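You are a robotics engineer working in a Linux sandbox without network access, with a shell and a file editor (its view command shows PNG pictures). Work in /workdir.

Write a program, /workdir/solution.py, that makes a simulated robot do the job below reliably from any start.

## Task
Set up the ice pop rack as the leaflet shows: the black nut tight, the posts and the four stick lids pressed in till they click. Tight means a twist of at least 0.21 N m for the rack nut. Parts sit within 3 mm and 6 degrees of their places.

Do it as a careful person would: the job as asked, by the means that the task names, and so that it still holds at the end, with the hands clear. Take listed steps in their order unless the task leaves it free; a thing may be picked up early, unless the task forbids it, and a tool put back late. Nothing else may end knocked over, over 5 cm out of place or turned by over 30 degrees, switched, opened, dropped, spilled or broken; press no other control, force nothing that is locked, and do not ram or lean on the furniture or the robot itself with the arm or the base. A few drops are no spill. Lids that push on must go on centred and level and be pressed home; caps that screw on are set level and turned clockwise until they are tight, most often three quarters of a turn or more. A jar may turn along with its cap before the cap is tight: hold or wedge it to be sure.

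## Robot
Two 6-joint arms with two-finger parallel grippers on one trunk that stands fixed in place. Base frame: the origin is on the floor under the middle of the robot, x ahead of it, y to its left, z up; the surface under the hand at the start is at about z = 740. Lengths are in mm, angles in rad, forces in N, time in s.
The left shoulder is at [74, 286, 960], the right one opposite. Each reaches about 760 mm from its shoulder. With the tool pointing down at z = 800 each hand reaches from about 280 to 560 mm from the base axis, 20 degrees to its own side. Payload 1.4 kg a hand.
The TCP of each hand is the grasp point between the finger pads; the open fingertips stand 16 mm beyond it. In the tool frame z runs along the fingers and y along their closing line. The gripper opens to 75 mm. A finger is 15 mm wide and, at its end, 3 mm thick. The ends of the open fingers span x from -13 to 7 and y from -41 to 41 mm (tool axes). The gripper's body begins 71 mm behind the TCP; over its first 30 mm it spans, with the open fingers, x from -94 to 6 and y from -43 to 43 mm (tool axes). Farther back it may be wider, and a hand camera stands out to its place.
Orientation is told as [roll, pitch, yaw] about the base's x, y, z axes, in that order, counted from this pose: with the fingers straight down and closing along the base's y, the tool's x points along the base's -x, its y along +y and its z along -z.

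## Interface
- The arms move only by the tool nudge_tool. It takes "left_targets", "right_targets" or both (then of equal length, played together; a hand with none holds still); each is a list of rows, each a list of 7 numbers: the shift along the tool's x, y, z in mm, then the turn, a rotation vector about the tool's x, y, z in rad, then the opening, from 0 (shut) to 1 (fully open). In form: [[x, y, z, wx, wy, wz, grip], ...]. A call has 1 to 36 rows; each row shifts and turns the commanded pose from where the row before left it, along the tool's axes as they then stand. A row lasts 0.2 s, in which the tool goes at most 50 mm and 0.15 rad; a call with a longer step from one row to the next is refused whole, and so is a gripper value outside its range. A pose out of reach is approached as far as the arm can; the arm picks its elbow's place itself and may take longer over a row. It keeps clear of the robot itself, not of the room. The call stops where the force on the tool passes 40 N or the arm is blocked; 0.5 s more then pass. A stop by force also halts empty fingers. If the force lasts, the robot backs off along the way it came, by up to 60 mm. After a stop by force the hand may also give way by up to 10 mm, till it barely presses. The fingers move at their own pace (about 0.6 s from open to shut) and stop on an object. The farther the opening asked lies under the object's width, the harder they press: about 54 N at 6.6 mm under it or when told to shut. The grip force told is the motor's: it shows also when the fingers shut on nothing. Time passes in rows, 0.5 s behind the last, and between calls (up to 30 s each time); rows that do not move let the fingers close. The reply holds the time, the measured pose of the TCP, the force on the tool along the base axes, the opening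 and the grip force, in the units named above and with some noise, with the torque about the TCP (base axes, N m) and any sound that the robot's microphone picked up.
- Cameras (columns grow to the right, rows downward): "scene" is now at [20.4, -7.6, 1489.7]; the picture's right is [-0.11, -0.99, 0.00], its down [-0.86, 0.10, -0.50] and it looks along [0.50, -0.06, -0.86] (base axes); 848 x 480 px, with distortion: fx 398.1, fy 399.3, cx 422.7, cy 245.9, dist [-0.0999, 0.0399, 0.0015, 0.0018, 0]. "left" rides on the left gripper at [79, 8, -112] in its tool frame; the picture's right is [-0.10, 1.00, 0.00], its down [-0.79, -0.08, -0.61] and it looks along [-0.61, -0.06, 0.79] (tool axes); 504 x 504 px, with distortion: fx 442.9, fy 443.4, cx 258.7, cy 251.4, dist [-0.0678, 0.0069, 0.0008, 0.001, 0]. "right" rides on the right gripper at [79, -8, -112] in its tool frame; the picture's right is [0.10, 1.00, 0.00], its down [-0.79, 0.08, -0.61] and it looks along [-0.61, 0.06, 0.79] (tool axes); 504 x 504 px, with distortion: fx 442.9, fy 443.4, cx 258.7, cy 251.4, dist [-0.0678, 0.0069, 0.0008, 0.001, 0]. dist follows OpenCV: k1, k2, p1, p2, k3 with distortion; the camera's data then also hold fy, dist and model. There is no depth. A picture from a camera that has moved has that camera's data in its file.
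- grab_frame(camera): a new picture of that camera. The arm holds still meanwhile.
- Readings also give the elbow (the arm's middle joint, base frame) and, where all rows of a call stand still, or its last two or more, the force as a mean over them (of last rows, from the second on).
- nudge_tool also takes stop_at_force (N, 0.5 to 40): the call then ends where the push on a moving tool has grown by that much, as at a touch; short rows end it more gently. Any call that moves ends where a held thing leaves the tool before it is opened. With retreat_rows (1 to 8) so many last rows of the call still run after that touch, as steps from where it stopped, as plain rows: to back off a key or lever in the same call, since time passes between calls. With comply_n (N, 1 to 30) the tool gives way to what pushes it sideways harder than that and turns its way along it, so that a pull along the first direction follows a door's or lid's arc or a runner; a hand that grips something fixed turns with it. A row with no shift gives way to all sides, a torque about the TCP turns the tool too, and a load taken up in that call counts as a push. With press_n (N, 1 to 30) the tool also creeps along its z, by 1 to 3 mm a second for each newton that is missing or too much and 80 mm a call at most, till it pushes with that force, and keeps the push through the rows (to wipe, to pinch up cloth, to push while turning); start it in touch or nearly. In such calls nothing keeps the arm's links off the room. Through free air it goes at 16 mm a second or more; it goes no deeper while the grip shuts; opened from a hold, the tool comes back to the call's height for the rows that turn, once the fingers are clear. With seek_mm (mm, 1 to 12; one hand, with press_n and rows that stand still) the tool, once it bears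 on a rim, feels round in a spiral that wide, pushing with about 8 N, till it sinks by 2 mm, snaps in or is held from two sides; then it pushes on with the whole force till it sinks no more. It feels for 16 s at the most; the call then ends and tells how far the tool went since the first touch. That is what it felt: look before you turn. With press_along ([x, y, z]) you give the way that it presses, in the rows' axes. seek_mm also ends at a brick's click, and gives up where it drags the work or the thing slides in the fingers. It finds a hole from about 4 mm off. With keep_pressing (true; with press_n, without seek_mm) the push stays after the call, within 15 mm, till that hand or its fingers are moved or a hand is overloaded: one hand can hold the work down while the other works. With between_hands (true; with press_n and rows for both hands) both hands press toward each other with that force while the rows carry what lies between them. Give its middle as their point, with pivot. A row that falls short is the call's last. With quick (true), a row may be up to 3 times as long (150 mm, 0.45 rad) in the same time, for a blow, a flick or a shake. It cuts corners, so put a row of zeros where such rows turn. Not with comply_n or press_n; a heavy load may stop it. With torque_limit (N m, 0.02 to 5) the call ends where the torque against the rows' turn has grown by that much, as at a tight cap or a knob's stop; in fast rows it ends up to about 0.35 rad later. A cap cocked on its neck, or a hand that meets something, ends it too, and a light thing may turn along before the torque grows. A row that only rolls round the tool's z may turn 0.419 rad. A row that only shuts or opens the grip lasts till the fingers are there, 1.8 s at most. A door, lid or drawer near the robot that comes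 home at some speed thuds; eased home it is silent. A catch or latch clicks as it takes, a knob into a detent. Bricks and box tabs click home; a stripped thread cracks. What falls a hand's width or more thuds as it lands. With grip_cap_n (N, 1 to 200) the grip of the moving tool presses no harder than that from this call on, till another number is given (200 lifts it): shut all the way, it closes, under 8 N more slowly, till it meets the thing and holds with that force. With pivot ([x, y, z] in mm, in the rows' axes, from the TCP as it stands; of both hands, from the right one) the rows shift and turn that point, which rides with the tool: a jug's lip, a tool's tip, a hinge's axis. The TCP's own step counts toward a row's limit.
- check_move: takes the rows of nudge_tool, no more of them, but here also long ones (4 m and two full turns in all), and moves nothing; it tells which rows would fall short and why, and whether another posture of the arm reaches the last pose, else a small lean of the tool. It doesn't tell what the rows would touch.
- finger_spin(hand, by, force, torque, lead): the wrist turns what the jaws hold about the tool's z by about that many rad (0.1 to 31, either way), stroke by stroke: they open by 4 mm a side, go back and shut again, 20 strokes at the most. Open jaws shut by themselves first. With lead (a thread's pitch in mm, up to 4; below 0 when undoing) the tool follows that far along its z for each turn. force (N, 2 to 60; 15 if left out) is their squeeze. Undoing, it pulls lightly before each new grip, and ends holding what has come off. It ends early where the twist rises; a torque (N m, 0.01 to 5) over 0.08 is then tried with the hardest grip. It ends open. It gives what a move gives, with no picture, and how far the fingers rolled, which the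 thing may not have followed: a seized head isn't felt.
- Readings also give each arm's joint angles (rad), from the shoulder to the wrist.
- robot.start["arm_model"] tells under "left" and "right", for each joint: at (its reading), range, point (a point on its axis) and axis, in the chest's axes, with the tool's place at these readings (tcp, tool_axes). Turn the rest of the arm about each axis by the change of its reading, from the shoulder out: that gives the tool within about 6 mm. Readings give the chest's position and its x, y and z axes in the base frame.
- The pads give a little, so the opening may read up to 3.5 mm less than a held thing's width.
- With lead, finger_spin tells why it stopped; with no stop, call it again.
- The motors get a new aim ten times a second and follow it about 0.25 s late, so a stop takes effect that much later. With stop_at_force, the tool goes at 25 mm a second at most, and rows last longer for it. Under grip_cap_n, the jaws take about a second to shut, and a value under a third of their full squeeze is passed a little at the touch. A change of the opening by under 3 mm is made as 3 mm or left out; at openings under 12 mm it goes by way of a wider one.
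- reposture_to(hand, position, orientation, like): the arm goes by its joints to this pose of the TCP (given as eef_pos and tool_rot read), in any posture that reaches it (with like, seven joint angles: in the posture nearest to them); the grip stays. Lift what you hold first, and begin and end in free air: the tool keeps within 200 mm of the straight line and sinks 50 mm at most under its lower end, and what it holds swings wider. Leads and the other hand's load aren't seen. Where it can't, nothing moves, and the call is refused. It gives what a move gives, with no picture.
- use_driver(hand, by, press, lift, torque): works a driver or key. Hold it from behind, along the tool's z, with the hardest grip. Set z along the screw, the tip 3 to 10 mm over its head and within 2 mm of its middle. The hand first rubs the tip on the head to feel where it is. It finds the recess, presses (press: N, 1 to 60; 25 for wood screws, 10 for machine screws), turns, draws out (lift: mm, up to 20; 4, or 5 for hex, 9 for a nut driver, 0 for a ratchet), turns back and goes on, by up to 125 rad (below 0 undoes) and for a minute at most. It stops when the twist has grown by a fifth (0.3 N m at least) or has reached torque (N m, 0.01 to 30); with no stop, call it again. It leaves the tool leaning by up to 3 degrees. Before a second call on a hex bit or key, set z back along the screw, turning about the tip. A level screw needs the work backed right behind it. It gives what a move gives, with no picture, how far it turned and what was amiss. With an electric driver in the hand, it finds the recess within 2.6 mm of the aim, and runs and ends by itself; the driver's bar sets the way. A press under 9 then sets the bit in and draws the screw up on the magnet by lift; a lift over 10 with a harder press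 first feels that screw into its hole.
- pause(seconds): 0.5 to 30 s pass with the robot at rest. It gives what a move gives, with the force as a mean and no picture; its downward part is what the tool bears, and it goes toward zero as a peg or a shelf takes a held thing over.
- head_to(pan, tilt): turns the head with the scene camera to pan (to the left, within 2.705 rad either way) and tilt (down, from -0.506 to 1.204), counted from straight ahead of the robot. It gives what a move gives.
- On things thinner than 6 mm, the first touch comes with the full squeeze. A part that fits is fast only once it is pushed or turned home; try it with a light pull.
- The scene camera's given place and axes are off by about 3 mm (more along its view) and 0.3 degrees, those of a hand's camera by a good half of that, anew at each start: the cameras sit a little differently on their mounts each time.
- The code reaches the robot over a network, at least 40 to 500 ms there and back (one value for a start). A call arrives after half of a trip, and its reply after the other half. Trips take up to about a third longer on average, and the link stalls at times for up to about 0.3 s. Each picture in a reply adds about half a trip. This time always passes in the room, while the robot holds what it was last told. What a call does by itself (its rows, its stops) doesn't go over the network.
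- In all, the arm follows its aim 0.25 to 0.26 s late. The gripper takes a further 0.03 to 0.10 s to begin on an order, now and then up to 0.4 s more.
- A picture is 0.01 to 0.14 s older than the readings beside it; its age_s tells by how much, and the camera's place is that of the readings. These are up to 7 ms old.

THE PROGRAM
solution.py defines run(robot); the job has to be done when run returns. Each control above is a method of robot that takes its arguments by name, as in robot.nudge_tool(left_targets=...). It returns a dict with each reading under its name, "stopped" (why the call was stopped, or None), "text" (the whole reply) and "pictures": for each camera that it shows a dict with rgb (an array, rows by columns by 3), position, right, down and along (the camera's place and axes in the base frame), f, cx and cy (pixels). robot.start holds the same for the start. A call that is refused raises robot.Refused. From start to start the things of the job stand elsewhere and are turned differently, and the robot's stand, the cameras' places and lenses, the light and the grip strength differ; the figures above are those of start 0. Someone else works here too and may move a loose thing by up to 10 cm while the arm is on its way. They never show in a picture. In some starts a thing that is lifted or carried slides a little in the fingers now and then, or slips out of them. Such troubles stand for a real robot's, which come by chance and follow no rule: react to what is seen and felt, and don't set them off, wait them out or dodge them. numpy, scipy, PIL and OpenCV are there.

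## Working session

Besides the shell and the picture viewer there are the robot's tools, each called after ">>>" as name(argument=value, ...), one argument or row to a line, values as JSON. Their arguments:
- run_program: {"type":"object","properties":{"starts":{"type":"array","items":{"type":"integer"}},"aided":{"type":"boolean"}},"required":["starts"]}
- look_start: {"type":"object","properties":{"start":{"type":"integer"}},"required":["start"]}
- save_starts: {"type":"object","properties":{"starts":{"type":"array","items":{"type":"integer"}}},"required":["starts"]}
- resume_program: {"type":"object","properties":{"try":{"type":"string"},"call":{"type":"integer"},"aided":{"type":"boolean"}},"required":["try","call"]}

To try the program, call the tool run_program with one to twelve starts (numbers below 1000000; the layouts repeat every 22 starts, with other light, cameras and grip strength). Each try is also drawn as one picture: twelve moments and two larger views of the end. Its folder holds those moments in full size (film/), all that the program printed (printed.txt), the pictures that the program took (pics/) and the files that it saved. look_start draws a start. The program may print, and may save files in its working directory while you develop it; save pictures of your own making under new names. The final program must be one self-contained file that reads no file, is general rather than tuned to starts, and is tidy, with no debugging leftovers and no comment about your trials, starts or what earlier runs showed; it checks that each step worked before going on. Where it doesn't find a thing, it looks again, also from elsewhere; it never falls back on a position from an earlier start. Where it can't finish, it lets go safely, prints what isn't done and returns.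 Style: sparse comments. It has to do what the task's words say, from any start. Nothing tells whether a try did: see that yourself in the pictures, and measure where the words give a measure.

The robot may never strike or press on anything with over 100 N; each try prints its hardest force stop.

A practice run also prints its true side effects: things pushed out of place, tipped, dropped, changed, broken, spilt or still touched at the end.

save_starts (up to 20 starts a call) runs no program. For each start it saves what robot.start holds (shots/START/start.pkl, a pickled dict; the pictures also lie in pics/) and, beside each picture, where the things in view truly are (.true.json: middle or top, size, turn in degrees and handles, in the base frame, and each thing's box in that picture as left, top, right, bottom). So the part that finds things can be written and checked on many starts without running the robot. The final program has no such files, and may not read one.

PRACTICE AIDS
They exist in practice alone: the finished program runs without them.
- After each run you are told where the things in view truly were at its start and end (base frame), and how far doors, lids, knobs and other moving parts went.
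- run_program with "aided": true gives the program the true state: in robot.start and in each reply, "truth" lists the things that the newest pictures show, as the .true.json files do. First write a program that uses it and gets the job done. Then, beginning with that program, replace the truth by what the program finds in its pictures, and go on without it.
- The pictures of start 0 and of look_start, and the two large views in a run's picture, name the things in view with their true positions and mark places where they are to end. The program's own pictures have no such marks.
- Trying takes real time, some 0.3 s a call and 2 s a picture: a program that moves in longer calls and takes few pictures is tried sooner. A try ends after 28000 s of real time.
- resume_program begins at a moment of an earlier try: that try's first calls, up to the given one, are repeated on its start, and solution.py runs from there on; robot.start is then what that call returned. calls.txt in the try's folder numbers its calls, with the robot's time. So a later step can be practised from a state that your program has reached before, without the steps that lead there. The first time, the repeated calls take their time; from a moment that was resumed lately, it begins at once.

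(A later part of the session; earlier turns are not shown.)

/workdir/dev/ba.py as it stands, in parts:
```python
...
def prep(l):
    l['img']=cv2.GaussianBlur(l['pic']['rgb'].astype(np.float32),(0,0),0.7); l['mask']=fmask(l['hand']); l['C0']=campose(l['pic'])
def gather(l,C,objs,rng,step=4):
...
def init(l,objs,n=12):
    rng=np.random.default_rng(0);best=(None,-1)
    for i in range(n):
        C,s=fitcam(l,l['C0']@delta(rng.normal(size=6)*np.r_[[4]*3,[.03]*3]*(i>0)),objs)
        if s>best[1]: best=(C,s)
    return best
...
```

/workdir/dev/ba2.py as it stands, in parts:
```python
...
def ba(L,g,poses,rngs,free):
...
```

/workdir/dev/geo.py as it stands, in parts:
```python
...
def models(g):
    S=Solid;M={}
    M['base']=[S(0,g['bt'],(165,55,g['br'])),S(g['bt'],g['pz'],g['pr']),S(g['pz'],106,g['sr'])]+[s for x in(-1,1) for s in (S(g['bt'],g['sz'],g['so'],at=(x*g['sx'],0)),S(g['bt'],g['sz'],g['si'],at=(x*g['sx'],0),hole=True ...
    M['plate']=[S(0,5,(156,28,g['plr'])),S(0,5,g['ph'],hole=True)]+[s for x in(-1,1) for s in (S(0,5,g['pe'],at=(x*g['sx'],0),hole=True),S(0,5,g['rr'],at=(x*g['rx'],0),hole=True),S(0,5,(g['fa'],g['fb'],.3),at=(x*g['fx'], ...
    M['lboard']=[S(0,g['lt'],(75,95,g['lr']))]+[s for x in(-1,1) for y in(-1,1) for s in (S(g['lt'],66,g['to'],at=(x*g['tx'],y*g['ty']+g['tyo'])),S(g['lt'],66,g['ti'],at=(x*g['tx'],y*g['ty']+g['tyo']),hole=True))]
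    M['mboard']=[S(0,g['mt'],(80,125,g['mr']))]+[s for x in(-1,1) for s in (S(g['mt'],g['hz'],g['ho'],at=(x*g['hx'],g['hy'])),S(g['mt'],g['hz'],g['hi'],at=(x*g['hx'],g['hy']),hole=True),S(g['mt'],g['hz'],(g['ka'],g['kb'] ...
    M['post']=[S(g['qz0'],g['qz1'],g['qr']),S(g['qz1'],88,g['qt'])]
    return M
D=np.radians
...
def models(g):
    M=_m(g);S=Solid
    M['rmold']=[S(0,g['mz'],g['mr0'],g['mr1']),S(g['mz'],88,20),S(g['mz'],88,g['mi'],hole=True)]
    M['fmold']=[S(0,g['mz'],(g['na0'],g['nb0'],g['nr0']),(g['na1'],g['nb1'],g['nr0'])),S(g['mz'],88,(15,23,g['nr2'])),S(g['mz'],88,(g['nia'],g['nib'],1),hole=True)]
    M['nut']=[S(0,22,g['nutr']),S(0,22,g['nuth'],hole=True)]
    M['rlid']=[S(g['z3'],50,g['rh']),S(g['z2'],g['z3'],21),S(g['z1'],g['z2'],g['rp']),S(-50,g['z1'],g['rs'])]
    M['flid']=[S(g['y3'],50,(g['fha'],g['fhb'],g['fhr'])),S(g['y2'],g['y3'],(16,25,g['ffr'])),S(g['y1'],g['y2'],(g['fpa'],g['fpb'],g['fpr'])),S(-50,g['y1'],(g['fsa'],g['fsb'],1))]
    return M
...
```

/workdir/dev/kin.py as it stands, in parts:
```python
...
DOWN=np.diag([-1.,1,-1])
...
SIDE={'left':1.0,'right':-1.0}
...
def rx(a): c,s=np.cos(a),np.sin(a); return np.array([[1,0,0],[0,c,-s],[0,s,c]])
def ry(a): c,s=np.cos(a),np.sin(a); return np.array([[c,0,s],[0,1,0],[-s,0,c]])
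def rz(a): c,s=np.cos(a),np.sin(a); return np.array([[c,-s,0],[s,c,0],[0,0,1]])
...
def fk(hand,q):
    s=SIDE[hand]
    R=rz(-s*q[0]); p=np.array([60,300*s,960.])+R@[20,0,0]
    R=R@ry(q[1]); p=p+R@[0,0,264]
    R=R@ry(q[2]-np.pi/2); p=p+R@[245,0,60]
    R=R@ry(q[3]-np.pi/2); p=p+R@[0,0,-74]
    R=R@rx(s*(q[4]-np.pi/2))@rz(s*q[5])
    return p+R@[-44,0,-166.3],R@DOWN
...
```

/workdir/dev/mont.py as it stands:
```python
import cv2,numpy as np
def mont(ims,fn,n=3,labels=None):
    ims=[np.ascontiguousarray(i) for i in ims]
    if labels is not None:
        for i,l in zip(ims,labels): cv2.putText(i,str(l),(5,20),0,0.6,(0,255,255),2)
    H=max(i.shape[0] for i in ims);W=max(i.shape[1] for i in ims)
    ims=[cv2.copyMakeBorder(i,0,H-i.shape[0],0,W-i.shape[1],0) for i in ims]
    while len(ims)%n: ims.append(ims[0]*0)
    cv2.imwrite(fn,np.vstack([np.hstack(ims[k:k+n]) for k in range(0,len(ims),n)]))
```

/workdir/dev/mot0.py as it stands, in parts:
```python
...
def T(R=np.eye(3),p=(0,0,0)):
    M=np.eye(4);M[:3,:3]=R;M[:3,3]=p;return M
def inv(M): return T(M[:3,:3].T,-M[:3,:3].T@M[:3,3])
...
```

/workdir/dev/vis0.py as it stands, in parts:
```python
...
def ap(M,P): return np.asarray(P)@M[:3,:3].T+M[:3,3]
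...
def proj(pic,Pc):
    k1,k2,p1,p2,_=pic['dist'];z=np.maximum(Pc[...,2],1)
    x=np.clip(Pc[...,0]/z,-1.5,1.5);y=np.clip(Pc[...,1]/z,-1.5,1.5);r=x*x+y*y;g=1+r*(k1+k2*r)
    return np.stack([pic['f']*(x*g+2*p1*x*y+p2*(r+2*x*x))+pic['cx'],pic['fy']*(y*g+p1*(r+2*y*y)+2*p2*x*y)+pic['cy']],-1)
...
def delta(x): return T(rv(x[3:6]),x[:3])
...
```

>>> run_program(
  starts=[0,1],
  aided=true,
)

```text
start 0: the program ran to its end; ended at 188 s after 94 calls; force stops 0; side effects: none; picture: runs/006_start0/film.png
truly, at the start (base frame, mm): mold plate middle [564.0, -135.0, 756.0], turned -105.0 degrees; round pop mold middle [316.0, 114.0, 784.0], turned -27.0 degrees; round pop mold middle [506.0, 364.0, 784.0], turned -160.0 degrees; flat pop mold middle [623.0, 93.0, 784.0], turned -115.0 degrees; rack post middle [345.0, 265.0, 793.0], turned -90.0 degrees; rack post middle [345.0, 215.0, 793.0], turned -90.0 degrees; rack nut middle [300.0, -69.0, 751.0], turned -73.0 degrees; round stick lid middle [514.0, -555.0, 763.0], turned -112.0 degrees; flat stick lid middle [403.0, -340.0, 766.0], turned 90.0 degrees; flat stick lid middle [268.0, -371.0, 758.0], turned 10.0 degrees; rack base middle [420.0, -100.0, 793.0], turned -90.0 degrees; mold board middle [425.0, 215.0, 755.0], turned -90.0 degrees; plate rest middle [564.0, -135.0, 747.0], turned -105.0 degrees; lid board middle [425.0, -415.0, 773.0], turned -90.0 degrees
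truly, at the end (base frame, mm): mold plate middle [564.0, -135.0, 756.0], turned -105.0 degrees; round pop mold middle [316.0, 114.0, 784.0], turned -27.0 degrees; round pop mold middle [506.0, 364.0, 784.0], turned -160.0 degrees; flat pop mold middle [623.0, 93.0, 784.0], turned -115.0 degrees; flat pop mold middle [673.0, 179.0, 784.0], turned -74.0 degrees; rack post middle [345.0, 265.0, 793.0], turned -90.0 degrees; rack post middle [345.0, 215.0, 793.0], turned -90.0 degrees; rack nut middle [300.0, -69.0, 751.0], turned -73.0 degrees; round stick lid middle [596.0, -332.0, 763.0], turned 20.0 degrees; round stick lid middle [514.0, -555.0, 763.0], turned -112.0 degrees; flat stick lid middle [403.0, -340.0, 766.0], turned 90.0 degrees; flat stick lid middle [268.0, -371.0, 758.0], turned 10.0 degrees; lid board middle [425.0, -415.0, 773.0], turned -90.0 degrees; mold board middle [425.0, 215.0, 755.0], turned -90.0 degrees
2.36 -2.41] [ 1.44 -1.41  1.18] dq [ 0.15 -0.8   1.47 -3.08  0.33  0.12] [-2.8, 0.9, -0.1]
right 0 err [-2.2  -1.88 -0.74] [-0.36 -0.36  0.22] dq [-0.19 -1.05  1.65 -1.12 -0.38 -0.23] [-0.1, -0.7, -0.1]
right 1 err [3.34 0.85 1.92] [ 0.45  0.47 -0.19] dq [-0.02  0.89 -1.28  0.67  0.47 -0.17] [1.4, 0.7, 0.4]
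right 2 err [-0.48  1.83  0.45] [-0.03 -0.18  0.18] dq [ 0.28  0.18 -0.42  0.2   0.12  0.42] [-0.7, -0.7, -0.2]
right 3 err [ 0.01 -1.76  0.61] [ 0.08  0.1  -0.31] dq [-0.21 -0.19  0.09  0.17  0.06 -0.5 ] [-2.7, -1.1, -0.4]
right 4 err [ 0.85 -0.32 -0.7 ] [-0.42 -0.1  -0.03] dq [-0.13 -0.45  1.05 -1.   -0.04  0.17] [1.9, 1.3, 0.5]
right 5 err [-1.84  1.03  1.69] [ 0.36 -0.02  0.29] dq [ 0.25 -0.25 -0.14  0.57  0.28  0.44] [1.2, -0.5, 0.1]
right 6 err [3.22 1.99 1.27] [-0.43  0.28 -0.3 ] dq [ 0.18  0.5  -0.95  0.26 -0.5  -0.06] [0.3, 0.2, 0.7]
right 7 err [-0.7   0.64 -2.14] [-0.11  0.12  0.06] dq [ 0.12 -0.01  0.54 -0.42  0.1   0.16] [1.4, -1.0, -0.1]
right 8 err [-0.43 -2.35 -0.25] [ 0.15 -0.09 -0.19] dq [-0.27 -0.58  1.04 -0.71 -0.08 -0.59] [-0.8, -1.7, -0.8]
right 9 err [0.7  2.29 0.85] [0.28 0.23 0.04] dq [ 0.46  0.32 -0.48  0.45  0.23  0.6 ] [2.8, 1.5, 1.4]
right 10 err [ 0.1  -1.92  1.79] [ 0.01  0.09 -0.29] dq [-0.33 -0.42 -0.02  0.3  -0.32 -0.52] [-0.4, -0.7, -0.4]
right 11 err [-2.26  1.19 -2.17] [-0.42  0.25  0.06] dq [-0.01 -0.81  1.73 -1.49 -0.28  0.35] [0.5, -0.6, 0.7]
right 12 err [-0.19 -2.3   0.6 ] [-0.24  0.05  0.46] dq [-0.34  0.33 -0.55  0.75  0.08 -0.09] [1.9, 0.4, 0.5]
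right 13 err [-0.21  1.52 -0.55] [-0.07 -0.45 -0.19] dq [ 0.17 -0.2   0.41 -0.54 -0.17 -0.14] [-0.7, -1.0, -1.0]
right 14 err [-1.28 -0.87  1.14] [ 0.39 -0.33 -0.22] dq [-0.03 -0.54  0.23  0.01  0.49 -0.08] [0.0, -0.1, 0.2]
right 15 err [ 0.28 -0.03  1.31] [0.25 0.26 0.03] dq [-0.02  0.35 -0.71  0.68 -0.14  0.01] [1.7, -0.9, 0.3]
right 16 err [ 0.59 -0.06 -1.71] [0.1 0.1 0.7] dq [-0.01  0.28  0.15 -0.31  0.2   0.65] [-0.2, -0.4, -0.1]
right 17 err [2.41 1.73 1.3 ] [ 0.08 -0.51 -0.35] dq [ 0.2   0.12 -0.58  0.24 -0.35 -0.15] [1.4, -0.5, 0.3]
right 18 err [ 0.89 -2.63 -0.57] [0.66 0.29 0.19] dq [-0.12 -0.18  0.19 -0.4   0.65  0.13] [1.1, -0.6, -0.4]
right 19 err [-1.8  -2.76 -1.67] [-0.44 -0.53 -0.11] dq [-0.54 -0.61  1.05 -0.41 -0.8  -0.62] [2.0, 0.1, 0.2]
right 20 err [0.09 4.18 1.31] [-0.18 -0.43 -0.12] dq [ 0.91 -0.22 -0.12 -0.15  0.45  0.9 ] [2.1, -0.5, 1.6]
right 21 err [0.61 0.28 2.49] [-0.24 -0.17  0.38] dq [-0.14  0.11 -0.76  0.54 -0.29  0.15] [0.3, 0.5, -0.2]

start 1: the program ran to its end; ended at 192 s after 94 calls; force stops 0; side effects: none; picture: runs/006_start1/film.png
truly, at the start (base frame, mm): mold plate middle [555.0, -50.0, 756.0], turned -90.0 degrees; round pop mold middle [292.0, 161.0, 784.0], turned -115.0 degrees; round pop mold middle [441.0, 392.0, 784.0], turned 92.0 degrees; flat pop mold middle [623.0, 214.0, 784.0], turned -77.0 degrees; flat pop mold middle [381.0, 386.0, 784.0], turned 171.0 degrees; rack post middle [345.0, 315.0, 793.0], turned -90.0 degrees; rack post middle [345.0, 265.0, 793.0], turned -90.0 degrees; rack nut middle [310.0, 414.0, 751.0], turned 39.0 degrees; round stick lid middle [260.0, -248.0, 763.0], turned -77.0 degrees; flat stick lid middle [545.0, -239.0, 758.0], turned 146.0 degrees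; flat stick lid middle [336.0, -265.0, 758.0], turned 61.0 degrees; rack base middle [420.0, -50.0, 793.0], turned -90.0 degrees; mold board middle [425.0, 265.0, 755.0], turned -90.0 degrees; plate rest middle [555.0, -50.0, 747.0], turned -90.0 degrees; lid board middle [425.0, -365.0, 773.0], turned -90.0 degrees
truly, at the end (base frame, mm): mold plate middle [555.0, -50.0, 756.0], turned -90.0 degrees; round pop mold middle [292.0, 161.0, 784.0], turned -115.0 degrees; round pop mold middle [441.0, 392.0, 784.0], turned 92.0 degrees; flat pop mold middle [623.0, 214.0, 784.0], turned -77.0 degrees; flat pop mold middle [381.0, 386.0, 784.0], turned 171.0 degrees; rack post middle [345.0, 315.0, 793.0], turned -90.0 degrees; rack post middle [345.0, 265.0, 793.0], turned -90.0 degrees; rack nut middle [310.0, 414.0, 751.0], turned 39.0 degrees; round stick lid middle [432.0, -484.0, 763.0], turned -157.0 degrees; round stick lid middle [260.0, -248.0, 763.0], turned -77.0 degrees; flat stick lid middle [545.0, -239.0, 758.0], turned 146.0 degrees; flat stick lid middle [336.0, -265.0, 758.0], turned 61.0 degrees; lid board middle [425.0, -365.0, 773.0], turned -90.0 degrees; mold board middle [425.0, 265.0, 755.0], turned -90.0 degrees
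0.27 -0.12  0.1 ] dq [-0.2   0.23 -0.42  0.14 -0.28 -0.28] [1.1, -0.4, 0.6]
right 0 err [ 0.97  3.69 -0.69] [-0.16 -0.26  0.32] dq [ 0.28  0.47 -0.94  0.5  -0.44  0.49] [0.6, -0.4, -0.7]
right 1 err [ 0.13 -2.74  0.7 ] [ 0.54  0.3  -0.67] dq [-0.29  0.39 -0.37  0.28  0.31 -0.87] [1.4, -1.0, 0.4]
right 2 err [1.16 1.74 1.23] [ 0.31 -0.07  0.59] dq [ 0.07  0.17 -0.41 -0.03  0.23  0.62] [-0.9, -1.8, -0.2]
right 3 err [-1.72 -0.58 -0.01] [-0.12 -0.45 -0.53] dq [ 0.21 -0.46  0.65 -0.29  0.48 -0.36] [-1.4, -0.7, 0.3]
right 4 err [0.73 0.44 1.54] [-0.42 -0.44  0.49] dq [-0.26  0.32 -0.95  0.89 -0.56  0.35] [0.3, 0.7, 0.9]
right 5 err [-0.05  0.65  0.82] [ 0.02  0.38 -0.19] dq [ 0.38 -0.02 -0.1   0.13  0.54  0.12] [-0.7, -1.9, -0.3]
right 6 err [ 0.5  -1.09 -2.11] [ 0.12  0.36 -0.21] dq [-0.45  0.61 -0.04 -0.27 -0.45 -0.61] [-0.7, 0.1, 0.3]
right 7 err [-2.03  0.83  0.61] [ 0.25 -0.34  0.17] dq [-0.12 -0.62  0.61 -0.27 -0.35  0.1 ] [-1.2, 0.4, -0.6]
right 8 err [ 0.79 -1.03 -0.56] [ 0.04  0.18 -0.48] dq [-0.08  0.26 -0.01 -0.08  0.21 -0.48] [0.4, -0.1, 0.6]
right 9 err [ 1.32 -2.77  1.85] [-0.09  0.45  0.47] dq [-0.24 -0.23 -0.08  0.32  0.29  0.25] [0.0, 0.5, 0.6]
right 10 err [ 0.81  2.64 -1.49] [-0.15 -0.01 -0.32] dq [ 0.19  0.44 -0.31 -0.12 -0.11 -0.1 ] [-1.2, -1.0, -0.2]
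right 11 err [-2.55 -0.    0.16] [-0.37  0.11  0.18] dq [ 0.09 -0.22  0.17  0.34 -0.15  0.25] [-0.2, 0.6, 0.5]
right 12 err [1.55 0.18 0.8 ] [-0.14 -0.37 -0.69] dq [-0.01  0.18 -0.56  0.14  0.25 -0.63] [-2.2, -1.3, -0.9]
right 13 err [-1.87  0.72 -2.38] [-0.43 -0.13  0.01] dq [ 0.15  0.27 -0.02  0.29 -0.26  0.44] [0.4, 1.3, 0.5]
right 14 err [ 1.84 -2.39  0.78] [0.13 0.43 0.45] dq [-0.28  0.2  -0.33 -0.19  0.37  0.1 ] [-0.7, 1.0, -0.2]
right 15 err [-2.78  0.48 -0.51] [-0.22 -0.28 -0.58] dq [ 0.07 -0.67  0.97 -0.43 -0.41 -0.52] [0.0, 0.6, 0.2]
right 16 err [-0.2   0.2   1.58] [ 0.12  0.31 -0.06] dq [-0.08  0.09 -0.41  0.52 -0.28 -0.09] [1.0, 1.1, 0.4]
right 17 err [-0.26 -0.05 -0.6 ] [-0.18  0.27  0.2 ] dq [-0.06  0.36 -0.3   0.35 -0.07  0.3 ] [-0.6, -0.3, 1.0]
right 18 err [0.87 1.45 3.45] [0.16 0.01 0.27] dq [ 0.07  0.22 -1.25  0.89  0.04  0.32] [-2.1, -1.6, -1.1]
right 19 err [ 0.8  -1.51 -1.05] [ 0.35  0.   -0.28] dq [-0.11 -0.08  0.38 -0.52  0.35 -0.43] [1.0, 0.5, 0.2]
right 20 err [ 1.95  1.79 -1.08] [ 0.2  -0.05  0.07] dq [ 0.1   0.69 -0.87  0.27  0.21  0.16] [-1.1, -0.8, 0.3]
right 21 err [-1.85  1.62  1.73] [-0.12  0.44  0.25] dq [ 0.16 -0.43  0.31  0.07 -0.28  0.39] [2.0, -0.1, 0.9]
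```

```bash
cd /workdir/dev; cat > cal2.py <<'EOF'
import sys
from ba import *
_,g,_=pickle.load(open('L1.pkl','rb'))
g.update(ho=19.5,hi=16,rh=6,z3=20,z2=16,z1=9,rp=13.5,rs=3.5)
M=models(g)
def truthobjs(tr):
    out=[]
    for t in tr:
        n={'rack base':'base','mold plate':'plate','lid board':'lboard','mold board':'mboard','rack post':'post','round pop mold':'rmold','flat pop mold':'fmold','rack nut':'nut'}.get(t['name'])
        if n and t['tilt']==0: out.append((n,T(rz(D(t['yaw'])),[*t['centre'][:2],t['foot_top_z'][0]])))
    return out
def posed(l,x):
    q=np.delete(l['q'],2);h=l['hand'];F=lambda q:T(*fk(h,q)[::-1])
    return F(q+x)@inv(F(q))@l['C0']
if __name__=='__main__':
  run=sys.argv[1]
  L=pickle.load(open(f'../runs/{run}/log.pkl','rb'))
  tr={(t['name'],tuple(t['centre'])):t for l in L for t in l['truth']}.values()
  poses=truthobjs(tr);objs=[(M[n],P) for n,P in poses]
  for l in L:
    prep(l)
    if l['r'][l['hand']+'_grip_width']<70: l['mask'][170:,60:440]=True
  for h in SIDE:
    Ls=[l for l in L if l['hand']==h];good=[];x=np.zeros(6)
    for l in Ls[::-1]+Ls[::-1][:4]:
        C0=l['C0'];l['C0']=posed(l,x);l['C'],l['s']=init(l,objs,10 if len(good)<3 else 2);l['C0']=C0
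        if l['s']>.6:
            good.append(l)
            f=lambda x:np.concatenate([np.r_[(E:=inv(posed(a,x))@a['C'])[:3,3]/3,Rot.from_matrix(E[:3,:3]).as_rotvec()/.01] for a in good]+[x/.1])
            x=least_squares(f,x,loss='cauchy').x
    print(h,np.degrees(x),np.round([l['s'] for l in Ls],2))
  for l in L: del l['img']
  pickle.dump((L,poses),open(f'C{run}.pkl','wb'))
EOF
(python3 cal2.py 006_start0 > o0.txt & python3 cal2.py 006_start1 > o1.txt; wait); cat o0.txt o1.txt
```

```text
left [-2.18  2.63 -3.35  4.58 -2.89  0.05] [0.8  0.8  0.81 0.81 0.81 0.8  0.73 0.81 0.78 0.83 0.79 0.82 0.84 0.77 0.78 0.81 0.73 0.75 0.82 0.85 0.76 0.69]
right [ 0.48 -2.55  3.1  -3.5  -0.17 -3.45] [0.78 0.76 0.75 0.72 0.74 0.74 0.77 0.6  0.82 0.76 0.8  0.78 0.75 0.72 0.72 0.69 0.78 0.72 0.78 0.78 0.77 0.77]
left [ 1.02 -0.65  0.82 -0.8   2.02 -0.44] [0.74 0.76 0.76 0.7  0.7  0.83 0.79 0.77 0.77 0.73 0.82 0.74 0.74 0.86 0.73 0.73 0.81 0.79 0.72 0.75 0.7  0.78]
right [ 0.91 -1.9   2.34 -2.74  0.99  1.19] [0.73 0.73 0.75 0.81 0.81 0.83 0.86 0.66 0.81 0.69 0.8  0.8  0.73 0.8  0.82 0.8  0.8  0.85 0.77 0.79 0.75 0.83]
```

```bash
cd /workdir/dev; cat > cal3.py <<'EOF'
from cal2 import *
import ba2
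out={}
for run in ['006_start0','006_start1']:
    L,poses=pickle.load(open(f'C{run}.pkl','rb'))
    for l in L:
        m=l['mask'];prep(l);l['mask']=m
    ba2.POSE0=list(poses)
    g2,poses=ba2.ba(L,dict(g),poses,[4,3,2,2],True)
    print({k:round(float(v),1) for k,v in g2.items() if k in 'bt br pr pz sr sx so si sz ph pe plr rx rr fx fa fb mt mr lt tx ty to ti hx hy ho hi hz kx qr qz0 qz1 qt mr0 mr1 mz mi na0 nb0 nr0 na1 nb1 nr2 nia nib nutr nuth'.split()})
    M2=models(g2);objs=[(M2[n],P) for n,P in poses]
    for l in L:
        C=l['C'];obs=gather(l,C,objs,2)
        W=np.vstack([ap(objs[o['k']][1],o['P']) for o in obs]);uv=np.vstack([o['uv'] for o in obs]);n=np.vstack([o['n'] for o in obs]);w=np.concatenate([o['w'] for o in obs])
        f=lambda x:((proj(l['pic'],ap(inv(C@delta(x)),W))-uv)*n).sum(1)
        r=f(np.zeros(6));J=np.array([(f(e*1e-4)-r)/1e-4 for e in np.eye(6)]).T
        l['cov']=np.linalg.inv(J.T@(J*(w/(1+(r/.6)**2)/.36/8)[:,None]))
    for h in SIDE: out[run,h]=[{k:l[k] for k in('q','qa','C','C0','cov','hand','r')} for l in L if l['hand']==h]
pickle.dump(out,open('caldata.pkl','wb'))
EOF
python3 cal3.py | grep bt
cat > cal4.py <<'EOF'
from vis0 import *
import pickle
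from scipy.optimize import least_squares
data=pickle.load(open('caldata.pkl','rb'))
log3=lambda R:Rot.from_matrix(R).as_rotvec()
def chain(h,q,dl=np.zeros(6)):
    s=SIDE[h];P=[];A=[]
    p=np.array([60,300*s,960.]);P.append(p);A.append(np.array([0,0,-s]))
    R=rz(-s*q[0]);p=p+R@[20+dl[0],0,0];P.append(p);A.append(R[:,1])
    R=R@ry(q[1]);p=p+R@[0,0,264+dl[1]];P.append(p);A.append(R[:,1])
    R=R@ry(q[2]-np.pi/2);p=p+R@[245+dl[2],0,60];P.append(p);A.append(R[:,1])
    R=R@ry(q[3]-np.pi/2);p=p+R@[0,dl[4],-74-dl[3]];P.append(p);A.append(s*R[:,0])
    R=R@rx(s*(q[4]-np.pi/2));P.append(p);A.append(s*R[:,2]);R=R@rz(s*q[5])
    return T(R@DOWN,p+R@[-44,0,-166.3]),np.array(P),np.array(A)
def grav(h,q):
    M,P,A=chain(h,q)
    ms=[(1,(P[1]+P[2])/2,1.2),(2,(P[2]+P[3])/2,1.0),(3,(P[3]+P[4])/2,.45),(4,P[4],.4),(5,ap(M,[-35,0,-100]),.8)]
    return np.array([sum(np.cross(c-P[j],[0,0,-9.81*m])@A[j] for k,c,m in ms if k>=j) for j in range(6)])/1000
SIG=dict(off=[.06]*6,cam=[1.5]*3+[.003]*3,scale=[.03]*6,sag=[.01]*6,back=[.01]*6,base=[5]*3+[.02]*3,link=[3]*6,sin=[.02]*6,cos=[.02]*6,sin2=[.01]*6,cos2=[.01]*6,gs=[.01]*6)
def pred(l,p):
    q=l['qq'];z=np.zeros(6);G=lambda k:p.get(k,z)
    qq=q+G('off')+G('scale')*(q-[.3,.5,1.6,.8,1.57,0])+G('sag')*l['tau']+G('back')*np.sign(q-l['qa'])+G('sin')*np.sin(q)+G('cos')*np.cos(q)+G('sin2')*np.sin(2*q)+G('cos2')*np.cos(2*q)+G('gs')*np.tanh(l['tau']/.1)
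    B=T(p=[60,300*SIDE[l['hand']],960])
    return B@delta(G('base'))@inv(B)@chain(l['hand'],qq,G('link'))[0]@l['X']@delta(G('cam'))
for L in data.values():
    for l in L: l['qq']=np.delete(l['q'],2);l['tau']=grav(l['hand'],l['qq']);l['X']=inv(chain(l['hand'],l['qq'])[0])@l['C0'];l['W']=np.linalg.cholesky(np.linalg.inv(l['cov']+np.diag([.3]*3+[.001]*3)**2)).T
def fit(L,keys):
    un=lambda x:{k:x[6*i:6*i+6]*SIG[k] for i,k in enumerate(keys)}
    def f(x):
        p=un(x);return np.concatenate([l['W']@np.r_[(E:=inv(l['C'])@pred(l,p))[:3,3],log3(E[:3,:3])] for l in L]+[x])
    x=np.zeros(6*len(keys))
    for it in range(3):
        r=f(x);J=np.array([(f(x+e*1e-4)-r)/1e-4 for e in np.eye(len(x))]).T;x=x-np.linalg.lstsq(J,r,rcond=None)[0]
    p=un(x);ev=(f(x)**2).sum()+np.linalg.slogdet(J.T@J)[1]
    E=[l['X']@inv(l['C'])@pred(l,p)@inv(l['X']) for l in L]
    return p,ev,np.sqrt(np.mean([(e[:3,3]**2).sum() for e in E])),np.degrees(np.sqrt(np.mean([(log3(e[:3,:3])**2).sum() for e in E])))
if __name__=='__main__':
  for keys in ['off cam','off cam scale','off cam sag','off cam back','off cam base','off cam link','off cam sin cos','off cam sag back','off cam sag base','off cam sag scale','off cam sag link','off cam sag gs','off cam sag back base scale link gs']:
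    print(keys.ljust(36),[ '%.0f %.2fmm %.2fdeg'%fit(L,keys.split())[1:] for L in data.values()])
EOF
python3 cal4.py
```

```text
{'bt': 7.5, 'br': 14.5, 'pr': 7.7, 'pz': 88.8, 'sr': 3.9, 'sx': 142.0, 'so': 12.0, 'si': 6.4, 'sz': 20.8, 'ph': 4.4, 'pe': 4.9, 'plr': 8.7, 'rx': 54.0, 'rr': 16.4, 'fx': 103.0, 'fa': 11.5, 'fb': 20.3, 'mt': 7.5, 'mr': 12.5, 'lt': 7.5, 'tx': 35.9, 'ty': 47.8, 'to': 10.9, 'ti': 6.3, 'hx': 39.1, 'hy': 79.2, 'ho': 18.8, 'hi': 15.8, 'hz': 29.5, 'kx': 38.0, 'qr': 8.8, 'qz0': 9.9, 'qz1': 78.5, 'qt': 4.5, 'mr0': 12.3, 'mr1': 16.4, 'mz': 75.7, 'mi': 14.2, 'na0': 8.4, 'nb0': 16.5, 'nr0': 4.6, 'na1': 11.4, 'nb1': 20.1, 'nr2': 5.6, 'nia': 9.0, 'nib': 17.7, 'nutr': 14.4, 'nuth': 4.3}
{'bt': 7.7, 'br': 14.4, 'pr': 7.7, 'pz': 89.2, 'sr': 3.9, 'sx': 142.0, 'so': 11.9, 'si': 6.5, 'sz': 21.0, 'ph': 4.5, 'pe': 4.9, 'plr': 8.7, 'rx': 54.0, 'rr': 16.4, 'fx': 103.0, 'fa': 11.5, 'fb': 20.3, 'mt': 7.6, 'mr': 12.4, 'lt': 7.7, 'tx': 36.0, 'ty': 48.0, 'to': 10.9, 'ti': 6.3, 'hx': 39.2, 'hy': 79.1, 'ho': 19.0, 'hi': 15.8, 'hz': 29.6, 'kx': 38.0, 'qr': 8.7, 'qz0': 10.4, 'qz1': 78.9, 'qt': 4.5, 'mr0': 12.3, 'mr1': 16.6, 'mz': 75.7, 'mi': 14.1, 'na0': 8.0, 'nb0': 16.4, 'nr0': 3.4, 'na1': 11.4, 'nb1': 19.2, 'nr2': 5.7, 'nia': 8.9, 'nib': 17.4, 'nutr': 14.3, 'nuth': 4.2}
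off cam                              ['3919 4.98mm 0.58deg', '2655 4.41mm 0.67deg', '938 1.47mm 0.44deg', '2048 3.78mm 0.64deg']
off cam scale                        ['2765 3.84mm 0.69deg', '1903 3.02mm 0.69deg', '776 1.42mm 0.36deg', '1240 2.48mm 0.62deg']
off cam sag                          ['2817 4.19mm 0.63deg', '2419 4.01mm 0.67deg', '721 1.41mm 0.35deg', '1273 2.59mm 0.60deg']
off cam back                         ['3733 4.81mm 0.56deg', '2432 4.01mm 0.68deg', '888 1.37mm 0.42deg', '1872 3.52mm 0.66deg']
off cam base                         ['427 0.93mm 0.27deg', '408 1.17mm 0.33deg', '462 1.13mm 0.32deg', '446 1.45mm 0.37deg']
off cam link                         ['2551 3.55mm 0.54deg', '1846 3.69mm 0.51deg', '795 1.18mm 0.42deg', '1043 2.39mm 0.52deg']
off cam sin cos                      ['2431 3.53mm 0.68deg', '1873 3.00mm 0.68deg', '748 1.41mm 0.34deg', '1233 2.48mm 0.61deg']
off cam sag back                     ['2625 4.05mm 0.62deg', '2297 3.77mm 0.68deg', '685 1.35mm 0.33deg', '1298 2.58mm 0.60deg']
off cam sag base                     ['339 0.74mm 0.20deg', '271 0.88mm 0.20deg', '300 0.95mm 0.19deg', '341 1.26mm 0.25deg']
off cam sag scale                    ['2348 3.36mm 0.61deg', '1762 2.83mm 0.67deg', '712 1.33mm 0.34deg', '1219 2.41mm 0.62deg']
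off cam sag link                     ['2266 3.44mm 0.49deg', '1612 3.58mm 0.48deg', '536 1.15mm 0.29deg', '831 2.43mm 0.43deg']
off cam sag gs                       ['2732 4.17mm 0.63deg', '2405 3.98mm 0.66deg', '700 1.37mm 0.34deg', '1255 2.56mm 0.60deg']
off cam sag back base scale link gs  ['353 0.63mm 0.15deg', '324 0.83mm 0.20deg', '327 0.78mm 0.15deg', '324 1.03mm 0.23deg']
```

```bash
cd /workdir/dev; cat > cal5.py <<'EOF'
from cal4 import *
SIG['base']=[15]*3+[.02]*3
for keys in ['off cam sag base','off cam sag base back','off cam sag base gs','off cam sag base link','off cam sag base scale','off cam sag base sin2 cos2']:
    print(keys.ljust(36),[ '%.0f %.2fmm %.2fdeg'%fit(L,keys.split())[1:] for L in data.values()])
for k,L in data.items():
    p=fit(L,'off cam sag base back'.split())[0];print(k)
    for a,v in p.items(): print('   ',a,np.r_[v[:3],np.degrees(v[3:])] if a in('cam','base') else np.degrees(v))
print(np.mean([l['tau'] for l in L],0),np.std([l['tau'] for l in L],0))
EOF
python3 cal5.py
```

```text
off cam sag base                     ['334 0.74mm 0.20deg', '272 0.88mm 0.20deg', '306 0.95mm 0.19deg', '344 1.26mm 0.25deg']
off cam sag base back                ['326 0.64mm 0.18deg', '290 0.84mm 0.20deg', '313 0.90mm 0.18deg', '298 1.07mm 0.25deg']
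off cam sag base gs                  ['317 0.76mm 0.17deg', '274 0.86mm 0.20deg', '296 0.91mm 0.18deg', '342 1.25mm 0.25deg']
off cam sag base link                ['347 0.74mm 0.20deg', '285 0.88mm 0.20deg', '310 0.91mm 0.18deg', '349 1.23mm 0.25deg']
off cam sag base scale               ['359 0.73mm 0.20deg', '297 0.89mm 0.20deg', '331 0.95mm 0.19deg', '340 1.18mm 0.22deg']
off cam sag base sin2 cos2           ['350 0.75mm 0.18deg', '302 0.88mm 0.19deg', '328 0.89mm 0.17deg', '351 1.19mm 0.21deg']
('006_start0', 'left')
    off [-0.97 -0.33 -0.38  4.24 -3.26  1.14]
    cam [-0.43  1.54 -2.05 -0.04  0.07  0.06]
    sag [-0.    0.05  0.01  0.58  0.56 -0.56]
    base [16.03  2.81 -7.72  0.19 -0.48  0.11]
    back [-0.06 -0.02 -0.02 -0.04 -0.06 -0.04]
('006_start0', 'right')
    off [-0.21  0.34 -0.76 -3.53 -0.4  -4.05]
    cam [ 0.46 -0.76 -1.57 -0.04  0.1   0.04]
    sag [ 0.    0.02  0.27  0.34  0.94 -0.51]
    base [-11.21   2.53   2.76   0.03  -0.7   -0.02]
    back [-0.03 -0.03 -0.04 -0.03 -0.05 -0.03]
('006_start1', 'left')
    off [ 0.48  0.24 -0.04 -0.71  1.63 -0.83]
    cam [ 0.21  0.58 -1.67 -0.18  0.01  0.01]
    sag [ 0.    0.05  0.03  0.54  0.89 -0.4 ]
    base [-3.04 -1.42 -0.77 -0.09 -0.79 -0.05]
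    back [-0.02 -0.05 -0.05 -0.07 -0.07 -0.05]
('006_start1', 'right')
    off [-0.01  1.05 -0.43 -2.54  0.47  0.41]
    cam [-0.07  0.71  0.53  0.31 -0.12 -0.09]
    sag [-0.    0.04  0.09  0.47  0.9   0.17]
    base [-10.47   1.48   1.63   0.22  -1.37  -0.  ]
    back [-0.1  -0.03 -0.   -0.02 -0.06 -0.02]
[ 0.    7.74  5.27  0.14 -0.09  0.01] [0.   2.04 0.32 0.35 0.2  0.02]
```

```bash
cd /workdir
cd dev; python3 - <<'EOF'
import pickle
from mont import *
L=pickle.load(open('../runs/005_start0/log.pkl','rb'))
def crop(l,x,y,r): 
    im=cv2.copyMakeBorder(l['pic']['rgb'][::-1,::-1,::-1].copy(),200,200,200,200,0)
    return cv2.resize(im[y+200-r:y+200+r,x+200-r:x+200+r],(520,520),interpolation=cv2.INTER_CUBIC)
mont([crop(L[9],230,400,105),crop(L[10],220,395,120),crop(L[11],245,395,120),crop(L[14],235,190,60),crop(L[12],170,180,50),crop(L[7],260,390,60)],'a.png')
for r in ['006_start0','006_start1']:
    L=pickle.load(open(f'../runs/{r}/log.pkl','rb'))
    mont([cv2.resize(l['pic']['rgb'][::-1,::-1,::-1],(280,280),interpolation=cv2.INTER_AREA) for l in L[22:]+L[4:8]],f'a{r[-1]}.png',7,range(22,50))
EOF
```

```text
(no output)
```

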